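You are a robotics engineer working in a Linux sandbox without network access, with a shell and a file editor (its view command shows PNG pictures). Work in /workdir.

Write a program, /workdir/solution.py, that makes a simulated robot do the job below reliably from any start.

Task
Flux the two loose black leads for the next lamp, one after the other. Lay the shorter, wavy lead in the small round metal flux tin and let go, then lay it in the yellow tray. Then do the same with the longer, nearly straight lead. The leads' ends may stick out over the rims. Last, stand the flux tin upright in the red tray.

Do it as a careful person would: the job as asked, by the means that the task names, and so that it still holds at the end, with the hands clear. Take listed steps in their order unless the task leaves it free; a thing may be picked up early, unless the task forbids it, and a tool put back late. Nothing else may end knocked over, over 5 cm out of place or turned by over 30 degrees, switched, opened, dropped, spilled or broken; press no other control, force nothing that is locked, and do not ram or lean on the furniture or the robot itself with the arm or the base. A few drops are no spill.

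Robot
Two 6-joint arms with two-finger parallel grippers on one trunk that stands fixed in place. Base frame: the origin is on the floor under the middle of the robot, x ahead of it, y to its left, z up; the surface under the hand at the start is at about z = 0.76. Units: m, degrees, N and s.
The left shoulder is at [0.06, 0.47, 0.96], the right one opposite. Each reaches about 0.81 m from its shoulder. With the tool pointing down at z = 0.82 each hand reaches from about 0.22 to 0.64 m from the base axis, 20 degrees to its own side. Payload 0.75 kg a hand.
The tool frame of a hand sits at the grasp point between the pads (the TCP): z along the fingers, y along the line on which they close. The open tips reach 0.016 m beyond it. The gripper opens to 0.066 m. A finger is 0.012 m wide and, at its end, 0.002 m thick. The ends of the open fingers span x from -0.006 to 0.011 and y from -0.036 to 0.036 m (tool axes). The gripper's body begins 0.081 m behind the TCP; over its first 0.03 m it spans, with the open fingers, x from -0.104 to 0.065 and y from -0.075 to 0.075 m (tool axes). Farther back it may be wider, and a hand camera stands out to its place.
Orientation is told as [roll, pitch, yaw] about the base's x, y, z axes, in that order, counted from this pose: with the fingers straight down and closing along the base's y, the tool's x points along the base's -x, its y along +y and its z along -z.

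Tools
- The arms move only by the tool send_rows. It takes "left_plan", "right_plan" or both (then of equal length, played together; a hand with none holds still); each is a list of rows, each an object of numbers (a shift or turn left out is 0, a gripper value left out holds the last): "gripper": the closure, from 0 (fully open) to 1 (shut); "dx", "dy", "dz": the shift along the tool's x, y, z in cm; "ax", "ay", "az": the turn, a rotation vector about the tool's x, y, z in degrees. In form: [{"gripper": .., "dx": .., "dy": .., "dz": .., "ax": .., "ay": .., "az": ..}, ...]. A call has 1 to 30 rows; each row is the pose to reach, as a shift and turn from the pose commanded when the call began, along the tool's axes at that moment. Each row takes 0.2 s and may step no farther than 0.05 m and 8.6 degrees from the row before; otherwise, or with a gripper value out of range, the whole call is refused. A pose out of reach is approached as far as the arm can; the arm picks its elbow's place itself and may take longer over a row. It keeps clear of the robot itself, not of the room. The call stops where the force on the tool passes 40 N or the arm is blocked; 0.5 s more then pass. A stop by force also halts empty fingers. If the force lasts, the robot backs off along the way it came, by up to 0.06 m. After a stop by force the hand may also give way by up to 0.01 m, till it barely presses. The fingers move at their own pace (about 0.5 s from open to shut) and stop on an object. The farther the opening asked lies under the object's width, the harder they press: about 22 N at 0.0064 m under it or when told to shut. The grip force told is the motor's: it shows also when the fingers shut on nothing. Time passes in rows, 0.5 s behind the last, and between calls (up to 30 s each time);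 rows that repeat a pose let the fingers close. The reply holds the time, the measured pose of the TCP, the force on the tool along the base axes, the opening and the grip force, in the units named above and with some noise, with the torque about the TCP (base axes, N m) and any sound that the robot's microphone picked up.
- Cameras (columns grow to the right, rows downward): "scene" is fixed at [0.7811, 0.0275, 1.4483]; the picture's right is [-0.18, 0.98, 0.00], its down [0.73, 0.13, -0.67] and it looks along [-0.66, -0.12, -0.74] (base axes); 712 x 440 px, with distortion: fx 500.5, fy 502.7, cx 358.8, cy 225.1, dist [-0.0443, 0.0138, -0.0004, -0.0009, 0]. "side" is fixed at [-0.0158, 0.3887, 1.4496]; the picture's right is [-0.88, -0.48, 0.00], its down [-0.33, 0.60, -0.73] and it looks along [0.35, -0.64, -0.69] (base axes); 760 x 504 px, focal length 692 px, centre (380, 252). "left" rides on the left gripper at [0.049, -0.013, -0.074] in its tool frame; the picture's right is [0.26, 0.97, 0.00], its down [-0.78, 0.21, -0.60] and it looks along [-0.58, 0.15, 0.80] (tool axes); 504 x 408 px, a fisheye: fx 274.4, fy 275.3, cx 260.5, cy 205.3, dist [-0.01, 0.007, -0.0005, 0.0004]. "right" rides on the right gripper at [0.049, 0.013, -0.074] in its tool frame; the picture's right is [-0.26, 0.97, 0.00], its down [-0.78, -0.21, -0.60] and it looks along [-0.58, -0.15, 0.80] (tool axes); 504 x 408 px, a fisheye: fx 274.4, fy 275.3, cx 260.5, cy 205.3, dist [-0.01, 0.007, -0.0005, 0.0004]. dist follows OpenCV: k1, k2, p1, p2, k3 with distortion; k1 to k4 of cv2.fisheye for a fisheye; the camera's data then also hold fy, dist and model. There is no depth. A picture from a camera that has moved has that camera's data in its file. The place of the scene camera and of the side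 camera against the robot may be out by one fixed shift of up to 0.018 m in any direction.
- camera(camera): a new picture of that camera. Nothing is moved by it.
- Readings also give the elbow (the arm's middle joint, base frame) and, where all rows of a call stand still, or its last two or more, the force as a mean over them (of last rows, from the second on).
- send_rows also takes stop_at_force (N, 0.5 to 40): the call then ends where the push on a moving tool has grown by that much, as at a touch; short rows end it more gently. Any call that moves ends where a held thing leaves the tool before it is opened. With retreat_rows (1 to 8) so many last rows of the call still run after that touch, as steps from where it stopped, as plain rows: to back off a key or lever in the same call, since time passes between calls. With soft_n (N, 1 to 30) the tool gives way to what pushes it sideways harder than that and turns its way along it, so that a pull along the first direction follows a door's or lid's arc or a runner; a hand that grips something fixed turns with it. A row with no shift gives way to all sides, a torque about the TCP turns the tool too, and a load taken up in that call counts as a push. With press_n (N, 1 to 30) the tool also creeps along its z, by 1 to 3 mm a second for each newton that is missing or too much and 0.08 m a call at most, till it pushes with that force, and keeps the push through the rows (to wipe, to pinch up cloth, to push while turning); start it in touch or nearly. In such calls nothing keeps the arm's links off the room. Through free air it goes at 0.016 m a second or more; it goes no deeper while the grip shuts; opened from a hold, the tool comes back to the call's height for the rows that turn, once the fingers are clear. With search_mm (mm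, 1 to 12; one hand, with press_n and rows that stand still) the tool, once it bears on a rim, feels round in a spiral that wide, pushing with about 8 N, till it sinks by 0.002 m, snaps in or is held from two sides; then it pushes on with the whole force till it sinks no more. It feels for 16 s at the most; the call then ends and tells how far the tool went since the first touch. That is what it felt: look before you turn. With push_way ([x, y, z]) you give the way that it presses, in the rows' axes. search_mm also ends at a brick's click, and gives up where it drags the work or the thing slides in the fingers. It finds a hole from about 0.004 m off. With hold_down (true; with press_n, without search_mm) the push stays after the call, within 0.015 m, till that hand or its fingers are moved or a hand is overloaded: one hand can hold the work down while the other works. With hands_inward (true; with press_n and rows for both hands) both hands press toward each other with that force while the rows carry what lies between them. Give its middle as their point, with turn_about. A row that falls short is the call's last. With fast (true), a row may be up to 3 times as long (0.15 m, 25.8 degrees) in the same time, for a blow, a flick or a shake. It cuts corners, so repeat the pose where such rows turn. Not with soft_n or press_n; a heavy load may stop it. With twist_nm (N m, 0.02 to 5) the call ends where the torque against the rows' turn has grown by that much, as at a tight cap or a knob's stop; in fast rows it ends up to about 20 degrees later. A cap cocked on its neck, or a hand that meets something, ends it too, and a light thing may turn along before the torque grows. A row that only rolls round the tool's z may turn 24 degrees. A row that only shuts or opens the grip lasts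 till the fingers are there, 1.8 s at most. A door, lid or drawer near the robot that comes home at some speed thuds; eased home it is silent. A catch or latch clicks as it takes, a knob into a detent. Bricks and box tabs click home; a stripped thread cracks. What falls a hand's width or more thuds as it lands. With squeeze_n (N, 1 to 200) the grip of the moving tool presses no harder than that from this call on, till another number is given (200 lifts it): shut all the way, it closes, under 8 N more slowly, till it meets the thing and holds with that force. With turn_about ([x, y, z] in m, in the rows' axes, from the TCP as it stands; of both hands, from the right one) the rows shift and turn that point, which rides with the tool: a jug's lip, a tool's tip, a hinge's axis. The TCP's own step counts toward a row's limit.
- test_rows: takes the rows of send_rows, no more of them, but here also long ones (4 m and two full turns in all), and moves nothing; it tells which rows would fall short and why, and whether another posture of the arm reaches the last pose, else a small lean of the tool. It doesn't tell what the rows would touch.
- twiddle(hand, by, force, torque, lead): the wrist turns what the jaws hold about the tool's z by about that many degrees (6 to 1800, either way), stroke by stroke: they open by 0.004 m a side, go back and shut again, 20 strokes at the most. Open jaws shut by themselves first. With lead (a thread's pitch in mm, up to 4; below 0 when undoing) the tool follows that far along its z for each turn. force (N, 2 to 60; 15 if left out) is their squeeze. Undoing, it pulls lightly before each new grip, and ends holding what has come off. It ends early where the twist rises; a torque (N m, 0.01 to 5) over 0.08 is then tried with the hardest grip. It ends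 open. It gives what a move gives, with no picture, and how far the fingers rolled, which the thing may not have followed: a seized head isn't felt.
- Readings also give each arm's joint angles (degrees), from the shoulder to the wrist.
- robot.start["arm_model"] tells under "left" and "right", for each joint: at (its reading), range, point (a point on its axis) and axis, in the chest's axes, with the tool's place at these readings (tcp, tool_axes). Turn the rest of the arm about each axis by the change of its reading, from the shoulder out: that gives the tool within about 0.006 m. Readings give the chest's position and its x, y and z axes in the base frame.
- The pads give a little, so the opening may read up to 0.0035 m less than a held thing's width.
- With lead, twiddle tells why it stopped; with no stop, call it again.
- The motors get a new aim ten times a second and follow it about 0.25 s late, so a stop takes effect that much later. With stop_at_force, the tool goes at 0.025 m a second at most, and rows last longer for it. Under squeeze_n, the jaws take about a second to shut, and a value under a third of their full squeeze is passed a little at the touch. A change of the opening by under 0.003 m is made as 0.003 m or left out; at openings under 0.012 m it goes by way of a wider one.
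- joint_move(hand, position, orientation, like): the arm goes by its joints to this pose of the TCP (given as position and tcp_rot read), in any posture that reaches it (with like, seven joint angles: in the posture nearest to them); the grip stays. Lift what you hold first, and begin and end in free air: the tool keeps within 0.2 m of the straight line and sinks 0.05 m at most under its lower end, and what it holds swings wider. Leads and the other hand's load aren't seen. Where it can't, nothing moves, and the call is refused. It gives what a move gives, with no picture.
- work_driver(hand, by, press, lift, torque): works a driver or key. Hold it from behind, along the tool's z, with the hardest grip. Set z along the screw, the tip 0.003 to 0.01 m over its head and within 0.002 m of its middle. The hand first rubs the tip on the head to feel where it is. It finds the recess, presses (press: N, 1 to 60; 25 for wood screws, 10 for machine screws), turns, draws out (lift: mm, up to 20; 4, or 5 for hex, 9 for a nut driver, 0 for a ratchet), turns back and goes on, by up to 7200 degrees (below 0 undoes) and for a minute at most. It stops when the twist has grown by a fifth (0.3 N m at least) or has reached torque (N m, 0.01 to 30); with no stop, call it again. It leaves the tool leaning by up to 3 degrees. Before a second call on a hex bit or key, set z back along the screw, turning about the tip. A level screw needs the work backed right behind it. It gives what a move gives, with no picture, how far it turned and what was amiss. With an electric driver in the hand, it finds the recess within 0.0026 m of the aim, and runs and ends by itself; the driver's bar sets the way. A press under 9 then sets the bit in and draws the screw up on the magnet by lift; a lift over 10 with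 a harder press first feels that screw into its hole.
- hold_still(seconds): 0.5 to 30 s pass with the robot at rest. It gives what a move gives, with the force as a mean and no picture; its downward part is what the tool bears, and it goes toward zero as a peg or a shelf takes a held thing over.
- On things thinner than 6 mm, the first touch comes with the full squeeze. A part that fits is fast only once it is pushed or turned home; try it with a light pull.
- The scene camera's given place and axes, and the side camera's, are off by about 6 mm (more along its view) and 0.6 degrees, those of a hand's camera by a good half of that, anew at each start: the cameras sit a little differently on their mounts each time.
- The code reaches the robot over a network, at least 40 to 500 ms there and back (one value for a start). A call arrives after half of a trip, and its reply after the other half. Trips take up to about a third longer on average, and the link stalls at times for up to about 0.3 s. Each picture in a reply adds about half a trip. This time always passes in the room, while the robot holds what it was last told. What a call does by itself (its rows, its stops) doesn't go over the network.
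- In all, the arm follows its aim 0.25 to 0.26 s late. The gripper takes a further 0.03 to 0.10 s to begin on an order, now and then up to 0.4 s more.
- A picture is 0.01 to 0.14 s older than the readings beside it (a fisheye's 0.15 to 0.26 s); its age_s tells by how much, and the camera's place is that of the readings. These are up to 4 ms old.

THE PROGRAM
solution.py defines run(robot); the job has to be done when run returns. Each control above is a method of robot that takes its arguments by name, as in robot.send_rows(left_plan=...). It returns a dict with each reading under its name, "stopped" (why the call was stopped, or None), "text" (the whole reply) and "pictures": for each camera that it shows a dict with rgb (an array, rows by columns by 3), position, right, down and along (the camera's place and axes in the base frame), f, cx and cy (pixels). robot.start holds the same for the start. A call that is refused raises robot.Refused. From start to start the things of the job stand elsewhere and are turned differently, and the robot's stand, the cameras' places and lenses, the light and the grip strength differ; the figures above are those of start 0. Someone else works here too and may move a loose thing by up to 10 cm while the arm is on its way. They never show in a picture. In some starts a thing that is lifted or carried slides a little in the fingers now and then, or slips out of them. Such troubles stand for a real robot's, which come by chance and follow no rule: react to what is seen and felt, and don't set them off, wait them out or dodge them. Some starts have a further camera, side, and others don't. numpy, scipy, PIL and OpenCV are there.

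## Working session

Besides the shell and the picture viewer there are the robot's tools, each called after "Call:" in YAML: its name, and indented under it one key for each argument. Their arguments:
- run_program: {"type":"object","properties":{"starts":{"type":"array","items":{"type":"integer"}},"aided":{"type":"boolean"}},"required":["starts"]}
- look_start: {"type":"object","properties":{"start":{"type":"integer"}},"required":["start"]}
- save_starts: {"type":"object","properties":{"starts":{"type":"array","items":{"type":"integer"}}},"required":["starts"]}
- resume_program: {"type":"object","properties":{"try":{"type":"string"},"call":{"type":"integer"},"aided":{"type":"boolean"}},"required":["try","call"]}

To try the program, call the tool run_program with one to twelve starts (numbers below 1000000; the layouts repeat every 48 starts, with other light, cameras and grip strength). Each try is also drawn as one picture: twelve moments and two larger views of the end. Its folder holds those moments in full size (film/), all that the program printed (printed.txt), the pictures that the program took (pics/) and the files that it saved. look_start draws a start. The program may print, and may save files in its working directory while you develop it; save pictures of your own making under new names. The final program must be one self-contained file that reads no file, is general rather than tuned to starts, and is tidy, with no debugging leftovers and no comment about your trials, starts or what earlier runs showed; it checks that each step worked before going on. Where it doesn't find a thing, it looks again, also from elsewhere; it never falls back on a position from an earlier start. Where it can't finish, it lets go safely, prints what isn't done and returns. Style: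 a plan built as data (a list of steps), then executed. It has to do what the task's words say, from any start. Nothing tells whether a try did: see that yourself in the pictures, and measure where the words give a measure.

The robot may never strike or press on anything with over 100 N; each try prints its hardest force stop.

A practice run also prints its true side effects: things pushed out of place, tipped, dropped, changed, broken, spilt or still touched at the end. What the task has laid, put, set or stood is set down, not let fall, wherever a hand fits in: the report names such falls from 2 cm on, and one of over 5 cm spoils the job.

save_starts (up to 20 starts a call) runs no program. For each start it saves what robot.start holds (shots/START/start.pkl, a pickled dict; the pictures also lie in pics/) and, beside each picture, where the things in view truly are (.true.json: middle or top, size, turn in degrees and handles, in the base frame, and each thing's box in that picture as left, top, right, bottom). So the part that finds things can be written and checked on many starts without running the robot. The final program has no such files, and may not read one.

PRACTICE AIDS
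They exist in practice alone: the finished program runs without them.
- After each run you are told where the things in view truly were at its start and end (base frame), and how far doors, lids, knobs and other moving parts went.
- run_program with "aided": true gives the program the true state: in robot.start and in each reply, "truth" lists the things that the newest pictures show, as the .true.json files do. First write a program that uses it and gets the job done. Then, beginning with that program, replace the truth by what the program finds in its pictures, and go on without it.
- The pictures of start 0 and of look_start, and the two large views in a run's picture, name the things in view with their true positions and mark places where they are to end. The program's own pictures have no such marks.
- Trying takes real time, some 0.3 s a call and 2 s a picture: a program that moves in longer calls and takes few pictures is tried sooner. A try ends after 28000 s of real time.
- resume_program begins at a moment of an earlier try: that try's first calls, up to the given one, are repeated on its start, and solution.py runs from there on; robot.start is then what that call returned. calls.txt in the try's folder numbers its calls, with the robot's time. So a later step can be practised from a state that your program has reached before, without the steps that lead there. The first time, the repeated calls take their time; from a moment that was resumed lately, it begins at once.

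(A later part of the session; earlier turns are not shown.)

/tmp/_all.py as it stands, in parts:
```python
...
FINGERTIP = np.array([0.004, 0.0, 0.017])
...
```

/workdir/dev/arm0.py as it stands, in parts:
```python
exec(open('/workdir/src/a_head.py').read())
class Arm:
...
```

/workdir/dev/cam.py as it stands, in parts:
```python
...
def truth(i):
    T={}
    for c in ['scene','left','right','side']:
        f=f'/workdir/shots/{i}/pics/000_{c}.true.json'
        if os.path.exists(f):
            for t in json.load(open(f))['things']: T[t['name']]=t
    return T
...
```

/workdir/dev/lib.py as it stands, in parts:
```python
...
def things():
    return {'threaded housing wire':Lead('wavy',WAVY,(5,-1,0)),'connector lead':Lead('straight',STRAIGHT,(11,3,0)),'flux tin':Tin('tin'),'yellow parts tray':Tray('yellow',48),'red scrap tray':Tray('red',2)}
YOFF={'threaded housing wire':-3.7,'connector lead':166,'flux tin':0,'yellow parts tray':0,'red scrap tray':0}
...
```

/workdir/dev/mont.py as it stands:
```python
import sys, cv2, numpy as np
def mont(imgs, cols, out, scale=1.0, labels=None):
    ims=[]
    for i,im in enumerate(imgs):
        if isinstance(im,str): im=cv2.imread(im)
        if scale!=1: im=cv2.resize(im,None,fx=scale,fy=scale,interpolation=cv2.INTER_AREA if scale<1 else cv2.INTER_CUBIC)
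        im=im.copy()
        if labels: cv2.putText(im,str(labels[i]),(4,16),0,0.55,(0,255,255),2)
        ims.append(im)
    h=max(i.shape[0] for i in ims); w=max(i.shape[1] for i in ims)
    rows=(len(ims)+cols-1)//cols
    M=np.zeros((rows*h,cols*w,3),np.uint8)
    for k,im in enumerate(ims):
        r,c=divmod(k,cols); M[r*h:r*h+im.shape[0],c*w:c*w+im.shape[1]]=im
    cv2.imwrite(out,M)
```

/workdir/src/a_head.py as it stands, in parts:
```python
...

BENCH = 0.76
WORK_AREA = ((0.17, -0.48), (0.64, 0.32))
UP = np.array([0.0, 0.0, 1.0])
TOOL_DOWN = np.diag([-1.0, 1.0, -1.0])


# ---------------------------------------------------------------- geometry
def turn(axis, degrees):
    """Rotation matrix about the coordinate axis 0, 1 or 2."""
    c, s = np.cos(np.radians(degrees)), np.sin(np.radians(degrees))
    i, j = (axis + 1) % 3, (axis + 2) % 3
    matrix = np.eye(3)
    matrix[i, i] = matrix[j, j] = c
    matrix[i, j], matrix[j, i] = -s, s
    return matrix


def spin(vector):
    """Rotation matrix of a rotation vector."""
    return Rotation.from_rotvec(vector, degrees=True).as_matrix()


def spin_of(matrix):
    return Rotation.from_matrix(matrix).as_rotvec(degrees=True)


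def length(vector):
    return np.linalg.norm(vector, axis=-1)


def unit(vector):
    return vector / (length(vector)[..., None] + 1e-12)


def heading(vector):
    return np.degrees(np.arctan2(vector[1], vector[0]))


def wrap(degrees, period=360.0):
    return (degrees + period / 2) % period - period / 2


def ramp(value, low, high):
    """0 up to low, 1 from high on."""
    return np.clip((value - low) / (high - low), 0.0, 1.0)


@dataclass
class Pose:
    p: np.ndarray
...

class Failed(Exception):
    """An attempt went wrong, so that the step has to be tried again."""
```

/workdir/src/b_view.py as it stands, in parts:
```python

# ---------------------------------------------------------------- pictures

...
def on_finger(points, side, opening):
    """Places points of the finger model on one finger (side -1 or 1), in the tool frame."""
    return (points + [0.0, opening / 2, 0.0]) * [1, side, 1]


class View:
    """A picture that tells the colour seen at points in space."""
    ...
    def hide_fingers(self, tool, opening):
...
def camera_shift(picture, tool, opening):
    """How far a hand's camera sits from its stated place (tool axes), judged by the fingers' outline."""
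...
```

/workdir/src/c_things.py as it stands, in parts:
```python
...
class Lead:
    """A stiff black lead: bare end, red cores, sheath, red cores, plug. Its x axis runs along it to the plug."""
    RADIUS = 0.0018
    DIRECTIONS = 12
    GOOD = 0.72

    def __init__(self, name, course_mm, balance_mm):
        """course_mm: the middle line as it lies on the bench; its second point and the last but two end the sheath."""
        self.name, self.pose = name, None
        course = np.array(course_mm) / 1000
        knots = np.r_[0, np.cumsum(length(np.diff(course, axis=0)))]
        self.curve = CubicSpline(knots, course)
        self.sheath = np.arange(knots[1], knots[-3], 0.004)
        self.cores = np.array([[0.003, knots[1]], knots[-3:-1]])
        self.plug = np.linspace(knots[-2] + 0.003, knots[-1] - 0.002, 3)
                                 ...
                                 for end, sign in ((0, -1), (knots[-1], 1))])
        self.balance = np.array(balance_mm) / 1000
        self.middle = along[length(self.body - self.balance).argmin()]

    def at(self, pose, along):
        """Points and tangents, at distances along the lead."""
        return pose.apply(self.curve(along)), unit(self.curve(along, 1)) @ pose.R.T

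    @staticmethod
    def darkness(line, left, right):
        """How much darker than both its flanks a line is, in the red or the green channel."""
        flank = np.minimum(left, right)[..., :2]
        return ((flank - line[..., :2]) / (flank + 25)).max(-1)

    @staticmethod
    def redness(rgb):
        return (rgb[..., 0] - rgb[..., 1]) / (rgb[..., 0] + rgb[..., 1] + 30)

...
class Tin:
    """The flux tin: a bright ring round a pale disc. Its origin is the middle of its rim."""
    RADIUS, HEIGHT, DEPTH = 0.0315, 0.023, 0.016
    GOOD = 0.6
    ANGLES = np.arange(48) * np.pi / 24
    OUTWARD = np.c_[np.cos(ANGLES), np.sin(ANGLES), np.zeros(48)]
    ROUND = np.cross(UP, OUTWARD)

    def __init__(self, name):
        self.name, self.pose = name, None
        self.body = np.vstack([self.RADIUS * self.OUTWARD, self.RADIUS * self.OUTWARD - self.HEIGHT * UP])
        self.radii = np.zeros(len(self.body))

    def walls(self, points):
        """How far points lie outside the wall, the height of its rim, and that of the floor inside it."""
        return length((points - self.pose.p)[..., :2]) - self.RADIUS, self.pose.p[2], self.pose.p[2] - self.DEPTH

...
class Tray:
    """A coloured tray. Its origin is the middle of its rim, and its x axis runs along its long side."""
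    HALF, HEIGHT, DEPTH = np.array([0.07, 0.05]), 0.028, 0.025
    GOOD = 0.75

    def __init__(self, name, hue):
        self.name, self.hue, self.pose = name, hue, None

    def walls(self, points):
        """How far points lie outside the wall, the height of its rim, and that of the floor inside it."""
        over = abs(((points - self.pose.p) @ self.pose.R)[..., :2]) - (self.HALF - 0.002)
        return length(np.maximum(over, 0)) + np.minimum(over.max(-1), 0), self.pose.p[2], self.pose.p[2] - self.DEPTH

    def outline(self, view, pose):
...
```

```bash
cd /workdir && python - <<'E'
import re
s=open('src/a_head.py').read()
s=s.replace('''BENCH = 0.76
WORK_AREA = ((0.17, -0.48), (0.64, 0.32))
''','''BENCH = 0.76
PLATE_EDGE, PLATE_TOP = 0.177, 0.835
WORK_AREA = ((0.17, -0.48), (0.64, 0.32))
''')
s=s.replace('''    """Rotation matrix about the coordinate axis 0, 1 or 2."""
    c, s = np.cos(np.radians(degrees)), np.sin(np.radians(degrees))
    i, j = (axis + 1) % 3, (axis + 2) % 3
    matrix = np.eye(3)
    matrix[i, i] = matrix[j, j] = c
    matrix[i, j], matrix[j, i] = -s, s
    return matrix
''','''    """Rotation matrices about the coordinate axis 0, 1 or 2."""
    c, s = np.cos(np.radians(degrees)), np.sin(np.radians(degrees))
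    i, j = (axis + 1) % 3, (axis + 2) % 3
    matrix = np.zeros(c.shape + (3, 3))
    matrix[..., axis, axis] = 1
    matrix[..., i, i] = matrix[..., j, j] = c
    matrix[..., i, j], matrix[..., j, i] = -s, s
    return matrix
''')
s=s.replace("np.arctan2(vector[1], vector[0])","np.arctan2(vector[..., 1], vector[..., 0])")
a=s.index('@dataclass\nclass Pose'); b=s.index('class Failed')
s=s[:a]+'''def combinations(*choices):
    """Every combination of the choices, as one array for each of them."""
    return [grid.ravel() for grid in np.meshgrid(*choices, indexing="ij")]


@dataclass
class Pose:
    """A place and a rotation matrix, or a stack of them."""
    p: np.ndarray
    R: np.ndarray

    def __getitem__(self, index):
        return Pose(self.p[index], self.R[index])

    def __matmul__(self, other):
        return Pose(self.p + self.R @ other.p, self.R @ other.R)

    def inverse(self):
        return Pose(-self.R.T @ self.p, self.R.T)

    def apply(self, points):
        return points @ self.R.swapaxes(-1, -2) + (self.p if self.p.ndim == 1 else self.p[:, None])

    def shifted(self, shift):
        return Pose(self.p + shift, self.R)

    def raised(self, height):
        return self.shifted(np.multiply.outer(height, UP))


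'''+s[b:]
open('src/a_head.py','w').write(s)
E
cat > src/d_arm.py <<'E'


# ---------------------------------------------------------------- the arms

class Arm:
    """One arm. Its soft joints sag and stop short of their aim, and every move makes up for that."""
    LINKS = (0.3059, 0.3, 0.2)
    LONGEST_REACH, LOWEST_SHOULDER = 0.59, 68.0
    JOINT_LIMITS = np.array([170.0, 100.0, 170.0, 100.0, 120.0, 170.0])
    PLAY = np.array([0.13, 1.1, 0.42, 0.1, 0.25, 0.22])
    OPEN = 0.066

    def __init__(self, robot, side):
        self.robot, self.side = robot, side
        outward = 1 if side == "left" else -1
        self.shoulder = np.array([0.06, 0.47 * outward, 0.96])
        self.parking = Pose(np.array([0.3, 0.35 * outward, 1.0]), TOOL_DOWN)
        self.read(robot.start)
        self.command = self.pose
        self.lag = {1: -self.PLAY.copy(), -1: self.PLAY.copy()}
        self.eye_shift = camera_shift(robot.start["pictures"][side], self.pose, self.width)

    def read(self, reply):
        attitude = Rotation.from_euler("xyz", reply[f"{self.side}_tcp_rot"], degrees=True).as_matrix()
        self.pose = Pose(np.array(reply[f"{self.side}_position"]), attitude @ TOOL_DOWN)
        self.push = reply[f"{self.side}_wrist_force"][2]
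        self.width = reply[f"{self.side}_width"]

    def view_of(self, picture):
        view = View(picture)
        view.eye += self.pose.R @ self.eye_shift
        view.hide_fingers(self.pose, self.width)
        return view

    def look(self):
        return self.view_of(self.robot.camera(camera=self.side)["pictures"][self.side])

    def wrist(self, pose):
        """The wrist's heading, distance and height from the shoulder."""
        wrist = pose.p - self.LINKS[2] * pose.R[..., 2] - self.shoulder
        return heading(wrist), length(wrist[..., :2]), wrist[..., 2]

    def joints(self, pose):
        upper, fore, _ = self.LINKS
        swing, out, up = self.wrist(pose)
        elbow = np.arccos(np.clip((out ** 2 + up ** 2 - upper ** 2 - fore ** 2) / (2 * upper * fore), -1, 1))
        lift = np.arctan2(out, up) - np.arctan2(fore * np.sin(elbow), upper + fore * np.cos(elbow))
        m = (turn(2, swing) @ turn(1, np.degrees(lift + elbow))).swapaxes(-1, -2) @ pose.R
        return np.stack([swing, *np.degrees([lift, elbow, np.arctan2(m[..., 1, 2], m[..., 0, 2]),
                                             np.arccos(np.clip(m[..., 2, 2], -1, 1)),
                                             np.arctan2(m[..., 2, 1], -m[..., 2, 0])])], -1)

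    def forward(self, q):
        upper = turn(2, q[0]) @ turn(1, q[1])
        fore = upper @ turn(1, q[2])
        hand = fore @ turn(2, q[3]) @ turn(1, q[4]) @ turn(2, q[5])
        return Pose(self.shoulder + np.dot(self.LINKS, [upper[:, 2], fore[:, 2], hand[:, 2]]), hand)

    def spare_reach(self, pose):
        upper, fore, _ = self.LINKS
        _, out, up = self.wrist(pose)
        elbow = upper * turn(1, self.LOWEST_SHOULDER)[:, 2]
        farthest = np.minimum(elbow[0] + np.sqrt(fore ** 2 - np.clip(up - elbow[2], -fore, 0) ** 2),
                              np.sqrt(np.maximum(self.LONGEST_REACH ** 2 - up ** 2, 0)))
        return farthest - out

    def within_reach(self, pose):
        return pose.shifted(min(self.spare_reach(pose), 0) * turn(2, self.wrist(pose)[0])[:, 0])

    def strain(self, poses):
        """The cost of poses: for leaning, for nearing the arm's limits and for turning the hand to get there."""
        q, spare = self.joints(poses), self.spare_reach(poses)
        lean = np.degrees(np.arccos(np.clip(-poses.R[..., 2, 2], -1, 1)))
        beyond = (spare < 0) | (abs(q) > self.JOINT_LIMITS).any(-1) | (q[..., 4] < 15) | (lean > 46)
        return (IMPOSSIBLE * beyond + (lean / 15) ** 2 + 6 * ramp(-spare, -0.03, 0) ** 2
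                + 3 * ramp(abs(q[..., 5]), 145, 170) + abs(q[..., 5] - self.joints(self.pose)[5]) / 120)

    def sag(self, pose):
        return np.array([0, max(0, 4 * (self.wrist(pose)[1] - 0.34)), 0, 0, 0, 0])

    def send(self, poses, opening=None):
        for first in range(0, len(poses), 30):
            rows = []
            for pose in poses[first:first + 30]:
                step = self.command.inverse() @ pose
                rows.append(dict(zip(("dx", "dy", "dz", "ax", "ay", "az"), np.r_[100 * step.p, spin_of(step.R)].tolist())))
                if opening is not None:
                    rows[-1]["gripper"] = 1 - opening / self.OPEN
            reply = self.robot.send_rows(**{f"{self.side}_plan": rows})
            self.read(reply)
            self.command = self.pose if reply["stopped"] else pose
            if reply["stopped"]:
                raise Failed(f"the {self.side} arm was stopped: {reply['stopped']}")

    def way_to(self, goal):
        """Poses on the straight line to a goal; the hand turns the way round that its wrist allows."""
        start = self.pose
        change = self.joints(goal) - self.joints(start)
        twist = change[0] - change[5]
        twist += wrap(heading(goal.R[:, 1]) - heading(start.R[:, 1]) - twist)
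        tilt = spin_of(turn(2, -twist) @ goal.R @ start.R.T)
        count = int(max(length(goal.p - start.p) / 0.022, np.hypot(twist, length(tilt)) / 5)) + 1
        return [Pose(start.p + part * (goal.p - start.p), turn(2, part * twist) @ spin(part * tilt) @ start.R)
                for part in np.arange(1, count + 1) / count]

    def follow(self, way, opening=None):
        """Goes through the poses, each joint's aim leading it by its lag, and learns these lags."""
        first = q = self.joints(self.pose)
        lead, direction, aims = wrap(self.joints(self.command) - q), np.zeros(6), []
        for pose in map(self.within_reach, way):
            change = wrap(self.joints(pose) - q)
            q = q + change
            direction = np.where(abs(change) > 0.02, np.sign(change), direction)
            lead = np.where(direction == 0, lead, -self.sag(pose) - np.where(direction > 0, self.lag[1], self.lag[-1]))
            aims.append(self.forward(q + lead))
        self.send(aims + 2 * aims[-1:], opening)
        error = np.clip(wrap(self.joints(self.pose) - q), -0.6, 0.6) * (direction * (q - first) > 0.1)
        for sign in (1, -1):
            self.lag[sign] += error * np.where(direction == sign, 0.6, 0.3)

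    def move(self, goal, opening=None):
        self.follow(self.way_to(goal), opening)

    def grip(self, opening):
        self.send([self.command] * 4, opening)

    def sink(self, depth):
        """Goes on downward in small steps, and tells whether a touch ended that early."""
        end, free_push, held_back = self.pose.p[2] - depth, self.push, 0.0
        while self.pose.p[2] > end + 0.0007:
            before = self.pose.p[2]
            step = min(0.002, before - end + 0.0003)
            self.send([self.command.raised(-step)] * 2)
            held_back = max(0.0, held_back + step - (before - self.pose.p[2]) - 0.0003)
            if self.push > free_push + 3 or held_back > 0.002:
                self.relax()
                return True
            free_push = min(self.push, free_push + 0.5)
        return False

    def relax(self):
        """Stops pressing without moving away, by aiming at the middle of the joints' play."""
        self.send([self.forward(self.joints(self.pose) - self.sag(self.pose) - (self.lag[1] + self.lag[-1]) / 2)] * 2)

    def park(self):
        if length(self.pose.p - self.parking.p) > 0.03:
            self.move(self.parking, self.OPEN)
E
cat > src/e_choose.py <<'E'


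# ---------------------------------------------------------------- choosing where the hand goes

HAND_BODY = np.array([[-0.104, -0.035, -0.081], [-0.104, 0.035, -0.081], [0.065, -0.03, -0.074], [0.065, 0.03, -0.074],
                      [-0.04, -0.075, -0.081], [-0.04, 0.075, -0.081], [0.02, -0.075, -0.081], [0.02, 0.075, -0.081]])
FINGER = np.vstack([FINGERTIP * [1, 0, 1], FINGERTIP + [0, 0.002, 0]] + [
    FINGERTIP + [x, 0.002 + 0.5 * up, -up]
    for up in (0.004, 0.009, 0.015, 0.022, 0.03, 0.038) for x in np.linspace(-0.005 - 0.38 * up, 0.005 + 0.17 * up, 3)])
NARROW, WIDE = 0.014, 0.022
NEAR, FAR = 0.003, 0.008


def fingers(opening):
    return np.vstack([on_finger(FINGER, side, opening) for side in (-1, 1)])


def rise_needed(points, obstacles, margin, radii=0.0):
    """How far sets of points have to rise to clear the bench, the robot's base plate and the obstacles."""
    top = np.where(points[..., 0] < PLATE_EDGE + margin, PLATE_TOP, BENCH)
    for obstacle in obstacles:
        outside, rim, floor = obstacle.walls(points)
        top = np.maximum(top, np.where(outside > margin, BENCH, np.where(outside > -margin, rim, floor)))
    return (top + radii - points[..., 2]).max(-1)


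def pose_cost(arm, poses):
    """The arm's strain, and a cost for bringing the hand's body low, above all where tall equipment may stand."""
    x, y, z = np.moveaxis(poses.apply(HAND_BODY), -1, 0)
    room = (z - np.where(x < PLATE_EDGE + 0.02, PLATE_TOP, BENCH + 0.035)).min(-1)
    astray = np.maximum(ramp(x, 0.55, 0.62) * ramp(-z, -0.88, -0.82), ramp(abs(y), 0.36, 0.43) * ramp(-z, -0.94, -0.9))
    return arm.strain(poses) + IMPOSSIBLE * (room < 0.008) + 5 * ramp(-room, -0.025, -0.008) + 12 * astray.max(-1)


@dataclass
class Choice:
    cost: float
    arm: Arm = None
    tool: Pose = None
    opening: float = 0.0
    grounded: bool = False


def best_viewpoint(arm, point, yaws, height):
    """A pose from which the hand's camera sees all round a point, with the fingers at that height over it."""
    yaw, lean = combinations(yaws, (0, 10, 20, 30, 40))
    outward = turn(2, heading(point - arm.shoulder))
    attitudes = outward @ turn(1, -lean) @ outward.T @ turn(2, yaw) @ TOOL_DOWN
    poses = Pose(point - attitudes @ (FINGERTIP + [-0.025, 0, height]), attitudes)
    cost = pose_cost(arm, poses)
    return Choice(cost.min(), arm, poses[cost.argmin()])


def possible_grips(arm, thing, obstacles):
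    """For each way of leaning the hand, the best place to pinch the thing; the cheapest first."""
    anchors, tangents, anchor_cost = thing.anchors()
    choices = []
    for pitch, roll, flip in product(range(-30, 31, 10), thing.ROLLS, (1, -1)):
        z = -(turn(2, heading(tangents)) @ turn(0, roll) @ turn(1, pitch))[..., 2]
        y = flip * unit(np.cross(z, tangents))
        attitudes = np.stack([np.cross(y, z), y, z], -1)
        deepest = Pose(anchors + thing.BITE * z - attitudes @ FINGERTIP, attitudes)
        options = []
        for opening, opening_cost in ((WIDE, 0), (NARROW, 3)):
            points = deepest.apply(fingers(opening))
            near, far = (rise_needed(points, obstacles, margin) for margin in (NEAR, FAR))
            poses = deepest.raised(np.clip(near, 0, thing.BITE))
            cost = (pose_cost(arm, poses) + anchor_cost + opening_cost + 8 * (z * tangents).sum(-1) ** 2
                    + 30 * ramp(near - thing.BITE, -0.0012, 0.001) + 1000 * np.maximum(near - thing.BITE, 0)
                    + 5 * ramp(far - thing.BITE, -0.0012, 0.001))
            best = cost.argmin()
            options.append(Choice(cost[best], arm, poses[best], opening, near[best] > -0.003))
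        choices.append(min(options, key=lambda choice: choice.cost))
    return choices


def best_release(arm, thing, hold, target, obstacles):
    """Where to open the hand, so that the held thing lies as deep and as centrally in the target as it can."""
    attitudes, offsets, cost = thing.layings(hold)
    index, yaw = combinations(range(len(cost)), range(0, 360, 10))
    attitudes, offsets = turn(2, yaw) @ attitudes[index], offsets[index]
    lying = Pose(target.pose.p + offsets[:, None] * turn(2, yaw)[..., 0] - attitudes @ thing.balance, attitudes)
    cost = cost[index] + (offsets / target.ROOM) ** 2
    keep = arm.strain((lying @ hold.inverse()).raised(0.02)) + cost < IMPOSSIBLE
    if not keep.any():
        return Choice(IMPOSSIBLE)
    lying, cost = lying[keep], cost[keep]
    tools = lying @ hold.inverse()
    body, tips = lying.apply(thing.body[::2]), tools.apply(fingers(NARROW))
    near, far = (np.maximum(rise_needed(body, obstacles, margin, thing.radii[::2]), rise_needed(tips, obstacles, margin))
                 for margin in (NEAR, FAR))
    others = [obstacle for obstacle in obstacles if obstacle is not target]
    crowded = rise_needed(body * [1, 1, 0], others, 0.015) > BENCH
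    tools = tools.raised(near)
    cost += pose_cost(arm, tools) + 150 * (near + far + 0.1) + 2 * crowded + 6 * ramp(-body[..., 0].min(-1), -0.25, -0.2)
    best = cost.argmin()
    tool = tools[best]
    fits = [opening for opening in (WIDE, 0.03) if rise_needed(tool.apply(fingers(opening)), obstacles, FAR) < 0.001]
    return Choice(cost[best], arm, tool, max(fits, default=NARROW), thing.STANDS)


def best_grip(arms, thing, target, obstacles):
    """The grip that is best for both taking the thing and laying it in the target."""
    best = Choice(IMPOSSIBLE)
    for grip in sorted((grip for arm in arms for grip in possible_grips(arm, thing, obstacles)), key=lambda g: g.cost):
        if grip.cost + 8 > best.cost:
            break
        grip.cost += best_release(grip.arm, thing, grip.tool.inverse() @ thing.pose, target, obstacles).cost
        best = min(best, grip, key=lambda choice: choice.cost)
    return best
E
python - <<'E'
s=open('/workdir/src/a_head.py').read()
s=s.replace("TOOL_DOWN = np.diag([-1.0, 1.0, -1.0])\n","TOOL_DOWN = np.diag([-1.0, 1.0, -1.0])\nIMPOSSIBLE = 1000.0\n")
open('/workdir/src/a_head.py','w').write(s)
s=open('/workdir/src/c_things.py').read()
s=s.replace('''    DIRECTIONS = 12
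    GOOD = 0.72
''','''    DIRECTIONS = 12
    GOOD = 0.72
    BITE, ROLLS, STANDS = 0.008, (0, -15, 15, -30, 30), False
''')
s=s.replace('''    @staticmethod
    def darkness(''','''    def anchors(self):
        """Where the lead can be pinched, its direction there, and a cost for the distance from its balance."""
        along = self.sheath[1:-1]
        bend = length(self.curve(along, 2))
        return *self.at(self.pose, along), ((along - self.middle) / 0.02) ** 2 + bend / 25

    def layings(self, hold):
        """Ways to lay the held lead along the base's x axis: attitudes, shifts along it, and costs."""
        hanging = TOOL_DOWN @ hold.R
        level = turn(1, np.degrees(np.arcsin(hanging[2, 0]))) @ turn(2, -heading(hanging[:, 0])) @ hanging
        slope, offset = np.array([(0, 0), (-9, 0), (9, 0), (-11, 0.012), (-11, 0.022), (11, -0.022), (11, -0.032)]).T
        index, roll = combinations(range(len(slope)), (0, -12, 12, -24, 24, -36, 36))
        return turn(1, slope[index]) @ turn(0, roll) @ level, offset[index], abs(slope[index]) / 11

    @staticmethod
    def darkness(''')
s=s.replace('''    GOOD = 0.6
''','''    GOOD = 0.6
    BITE, ROLLS, STANDS, ROOM = 0.011, (0,), True, 0.003
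''')
s=s.replace('''        self.radii = np.zeros(len(self.body))
''','''        self.radii, self.balance = np.zeros(len(self.body)), np.zeros(3)

    def anchors(self):
        """Where the wall can be pinched, and its direction there."""
        return self.pose.p + self.RADIUS * self.OUTWARD, self.ROUND, 0.0

    def layings(self, hold):
        """Ways to stand the held tin with the hand toward the base's x axis: attitudes, shifts along it, and costs."""
        offset = np.array([0, -0.01, 0.01, -0.02, 0.02])
        return turn(2, np.full(5, -heading(hold.inverse().apply(FINGERTIP)))), offset, np.zeros(5)
''')
s=s.replace('''    GOOD = 0.75
''','''    GOOD = 0.75
    ROOM = 0.025
''')
open('/workdir/src/c_things.py','w').write(s)
E
cat > dev/t4.py <<'E'
from lib import *
import time,types
def setup(i):
    s=C.start(i); T=C.truth(i); th=things()
    robot=types.SimpleNamespace(start=s); arms=[Arm(robot,k) for k in ('left','right')]
    for n,t in th.items():
        c=np.array(T[n]['centre']); R=turn(2,T[n]['yaw']+YOFF[n])
        t.pose=Pose(np.array([c[0],c[1],{'flux tin':.783,'yellow parts tray':.788,'red scrap tray':.788}.get(n,0.763)]),R)
    return arms,list(th.values())
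def lean(t): return np.degrees(np.arccos(-t.R[2,2]))
if __name__=='__main__':
  for i in range(int(sys.argv[1]),int(sys.argv[2])):
    arms,(w,s,tin,yel,red)=setup(i); line=f'{i:2d}'; t0=time.time()
    for thing,target in ((w,tin),(w,yel),(s,tin),(s,yel),(tin,red)):
        obs=[c for c in (tin,yel,red) if c is not thing]
        g=best_grip(arms,thing,target,obs)
        if g.arm is None: line+=' |   NONE'; thing.pose=Pose(target.pose.p+[0,0,0.002],thing.pose.R); continue
        hold=g.tool.inverse()@thing.pose; r=best_release(g.arm,thing,hold,target,obs)
        thing.pose=r.tool@hold
        line+=f' | {g.arm.side[0]} {g.cost-r.cost:4.1f}+{r.cost:4.1f} {lean(g.tool):2.0f}>{lean(r.tool):2.0f} o{g.opening*1000:.0f} z{(thing.pose.p[2]-.76)*1000:2.0f}'
    print(line,round(time.time()-t0,1),flush=True)
E
cd dev && (OMP_NUM_THREADS=1 python t4.py 0 17 > /tmp/a.txt 2>&1 & OMP_NUM_THREADS=1 python t4.py 17 34 > /tmp/b.txt 2>&1; wait); cat /tmp/a.txt /tmp/b.txt
```

```text
 0 | l  1.3+17.4  0> 0 o22 z26 | l  1.3+12.2  0> 9 o22 z12 | r  0.3+16.5  0> 0 o22 z26 | l  1.4+15.0 10> 1 o22 z22 | r  0.0+14.8  0> 0 o22 z26 5.2
 1 | r  2.4+17.4 10> 9 o22 z27 | r  1.6+13.4  0>15 o22 z15 | r  6.1+16.9 10>10 o22 z26 | r  0.6+16.6  0>12 o22 z31 | r  0.0+14.7  0> 0 o22 z26 5.2
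 2 | l  1.1+17.9  0>12 o22 z29 | l  2.7+12.1 18> 4 o22 z14 | r  0.3+16.2  0> 0 o22 z26 | l  1.8+15.6 15>11 o22 z23 | r  0.0+14.8  0> 0 o22 z26 4.7
 3 | r  1.1+16.4  0> 0 o22 z26 | r  1.1+20.5  0>26 o22 z17 | r  1.6+16.3  0> 0 o22 z26 | r  0.5+23.0  0>36 o22 z33 | r  0.0+15.4  0> 0 o22 z26 4.3
 4 | r  1.4+16.4  0> 0 o22 z26 | l  2.4+12.7 15> 5 o22 z10 | r  0.7+16.2  0> 0 o22 z26 | l  1.6+15.8 15>11 o22 z23 | r  0.0+14.7  0> 0 o22 z26 4.5
 5 | l  1.9+17.8  0>12 o22 z29 | l  1.8+11.4 10> 0 o22 z12 | r  0.4+16.4  0> 0 o22 z26 | l  1.0+16.4 10>10 o22 z31 | r  0.0+14.7  0> 0 o22 z26 4.5
 6 | r  1.8+16.3  0> 0 o22 z26 | r  1.1+16.8  0>26 o22 z18 | r  0.2+16.0  0> 0 o22 z26 | r  0.9+18.1 10>24 o22 z22 | r  0.0+14.5  0> 0 o22 z26 4.3
 7 | l  1.6+18.3  0> 0 o22 z26 | l  1.2+12.4  0> 0 o22 z10 | r  0.1+17.2  0> 0 o22 z26 | l  0.7+15.4  0>11 o22 z22 | r  0.0+14.8  0> 0 o22 z26 5.2
 8 | l  1.8+16.8 10> 9 o22 z27 | l  1.2+13.3 10>12 o22 z13 | r  0.3+15.9  0> 0 o22 z26 | l  1.1+16.0 15>16 o22 z22 | r  0.0+14.9  0> 0 o22 z26 5.0
 9 | l  1.4+17.7 10>15 o22 z28 | l  2.4+12.5 18> 5 o22 z15 | r  0.6+16.4  0> 0 o22 z26 | l  1.5+16.3 10>10 o22 z31 | r  0.0+14.7  0> 0 o22 z26 5.1
10 | r  2.4+16.6 10> 3 o22 z28 | l  1.7+13.0 10>12 o22 z14 | r  0.6+16.8  0>12 o22 z25 | l  2.1+15.5 18> 1 o22 z24 | r  0.7+15.1 10>10 o22 z26 4.6
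11 | r  1.6+16.6  0> 0 o22 z26 | r  1.9+14.8 10>24 o22 z17 | r  1.2+16.6 10>10 o22 z26 | r  0.4+18.6  0>26 o22 z23 | r  0.0+14.5  0> 0 o22 z26 4.9
12 | l  2.8+17.1 15>14 o22 z26 | l  2.1+13.0 15>12 o22 z13 | r  0.6+16.0  0> 0 o22 z26 | l  1.7+16.3 15>16 o22 z22 | r  0.0+14.7  0> 0 o22 z26 5.8
13 | r  2.7+16.6 10> 3 o22 z28 | l  1.6+11.6 10> 1 o22 z12 | r  0.8+16.1  0> 0 o22 z26 | l  1.4+15.1 15>11 o22 z22 | r  0.0+14.7  0> 0 o22 z26 5.1
14 | l  1.1+18.2  0> 0 o22 z26 | l  1.7+11.8 10> 0 o22 z13 | r  0.3+17.5  0> 0 o22 z26 | l  1.4+14.7 10> 1 o22 z22 | r  0.0+14.6  0> 0 o22 z26 5.5
15 | l  2.1+17.1 10>10 o22 z27 | l  1.7+13.4 10>12 o22 z13 | r  0.9+16.2  0> 0 o22 z26 | l  1.9+16.0 15>16 o22 z22 | r  0.7+15.1 10>10 o22 z26 4.7
16 | l  1.2+16.8  0> 0 o22 z26 | l  1.4+12.2  0> 9 o22 z12 | r  0.5+16.2  0> 0 o22 z26 | l  1.2+15.3  0>11 o22 z22 | r  0.7+15.1 10>10 o22 z26 5.2
17 | l  1.5+16.8  0> 0 o22 z26 | l  1.5+12.5  0> 9 o22 z12 | r  0.5+16.4  0> 0 o22 z26 | l  1.7+14.9 10> 1 o22 z22 | r  0.7+15.1 10>10 o22 z26 4.0
18 | r  2.1+16.4  0> 0 o22 z26 | l  1.4+12.9 10> 0 o22 z13 | r  0.3+16.3  0> 0 o22 z26 | l  0.9+15.2  0>11 o22 z22 | r  0.0+14.7  0> 0 o22 z26 4.8
19 | r  2.9+16.1  0> 0 o22 z26 | l  3.0+15.8 18>24 o22 z15 | r  0.3+16.4  0> 0 o22 z26 | l  2.6+17.7 18>24 o22 z22 | r  0.0+15.3  0> 0 o22 z26 4.1
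20 | l  1.4+16.7  0> 0 o22 z26 | l  1.1+12.2  0> 9 o22 z12 | r  0.1+16.3  0> 0 o22 z26 | l  0.9+15.5  0>11 o22 z22 | r  0.0+14.6  0> 0 o22 z26 4.8
21 | r  3.3+17.6 18>16 o22 z28 | l  5.4+13.6 30>12 o22 z15 | r  1.1+15.9  0> 0 o22 z26 | l  4.4+15.3 30>16 o22 z22 | r  0.0+15.4  0> 0 o22 z26 4.9
22 | l  1.1+18.2  0>12 o22 z29 | l  2.6+15.7 18>20 o22 z16 | r  4.4+15.9  0> 0 o22 z26 | l  1.4+18.2 15>26 o22 z23 | r  0.0+15.3  0> 0 o22 z26 4.2
23 | r  3.8+16.6 10> 3 o22 z28 | r  1.4+15.1 10>24 o22 z17 | r  2.2+16.2  0> 0 o22 z26 | r  0.4+18.0  0>26 o22 z22 | r  0.0+14.7  0> 0 o22 z26 4.5
24 | l  1.1+17.3  0>12 o22 z29 | l  2.1+13.0 18> 6 o22 z16 | r  1.1+15.9  0> 0 o22 z26 | l  1.4+15.6 15>11 o22 z22 | r  0.0+14.9  0> 0 o22 z26 4.9
25 | r  3.4+17.7 18>12 o22 z28 | r  1.2+25.4  0>36 o22 z34 | r  0.2+16.3  0> 0 o22 z26 | r  0.5+26.8  0>36 o22 z31 | r  0.0+14.6  0> 0 o22 z26 3.8
26 | l  1.1+16.9  0> 0 o22 z26 | l  1.3+12.7  0> 9 o22 z12 | r  1.6+16.6  0> 0 o22 z26 | l  0.7+15.5  0>11 o22 z22 | r  0.0+14.6  0> 0 o22 z26 5.1
27 | l  1.0+16.6  0> 0 o22 z26 | l  1.5+13.0 10>12 o22 z14 | r  0.8+16.2  0> 0 o22 z26 | l  1.4+16.5  0>12 o22 z31 | r  0.7+15.1 10>10 o22 z26 4.9
28 | l  2.6+17.2 15>14 o22 z27 | l  2.1+13.3 15> 4 o22 z16 | r  0.3+16.2  0> 0 o22 z26 | l  1.7+14.9 10> 1 o22 z22 | r  0.0+14.6  0> 0 o22 z26 6.2
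29 | l  2.0+17.6  0>12 o22 z29 | l  2.3+12.0 18> 4 o22 z14 | r  0.3+16.1  0> 0 o22 z26 | l  1.7+15.7 15>11 o22 z23 | r  0.0+14.8  0> 0 o22 z26 6.4
30 | l  0.8+22.2  0> 9 o22 z30 | l  1.6+12.6 10> 0 o22 z 9 | r  1.0+18.4  0> 0 o22 z26 | l  1.4+16.3 10>10 o22 z31 | r  0.0+14.8  0> 0 o22 z26 5.1
31 | r  2.0+16.6  0> 0 o22 z26 | l  4.7+12.7 20>11 o22 z13 | r  0.8+16.3  0> 0 o22 z26 | r  0.5+19.6  0>24 o22 z30 | r  0.0+14.7  0> 0 o22 z26 5.8
32 | r  3.1+17.9 18>20 o22 z27 | r  1.9+20.6 15>28 o22 z19 | r  0.1+16.0  0> 0 o22 z26 | r  0.2+23.3  0>36 o22 z33 | r  0.0+14.9  0> 0 o22 z26 4.1
33 | l  3.3+18.4  0>12 o22 z29 | l  2.3+11.8 10> 1 o22 z12 | r  0.4+16.5  0> 0 o22 z26 | l  2.3+14.8 10> 1 o22 z22 | r  0.0+14.7  0> 0 o22 z26 4.9
```

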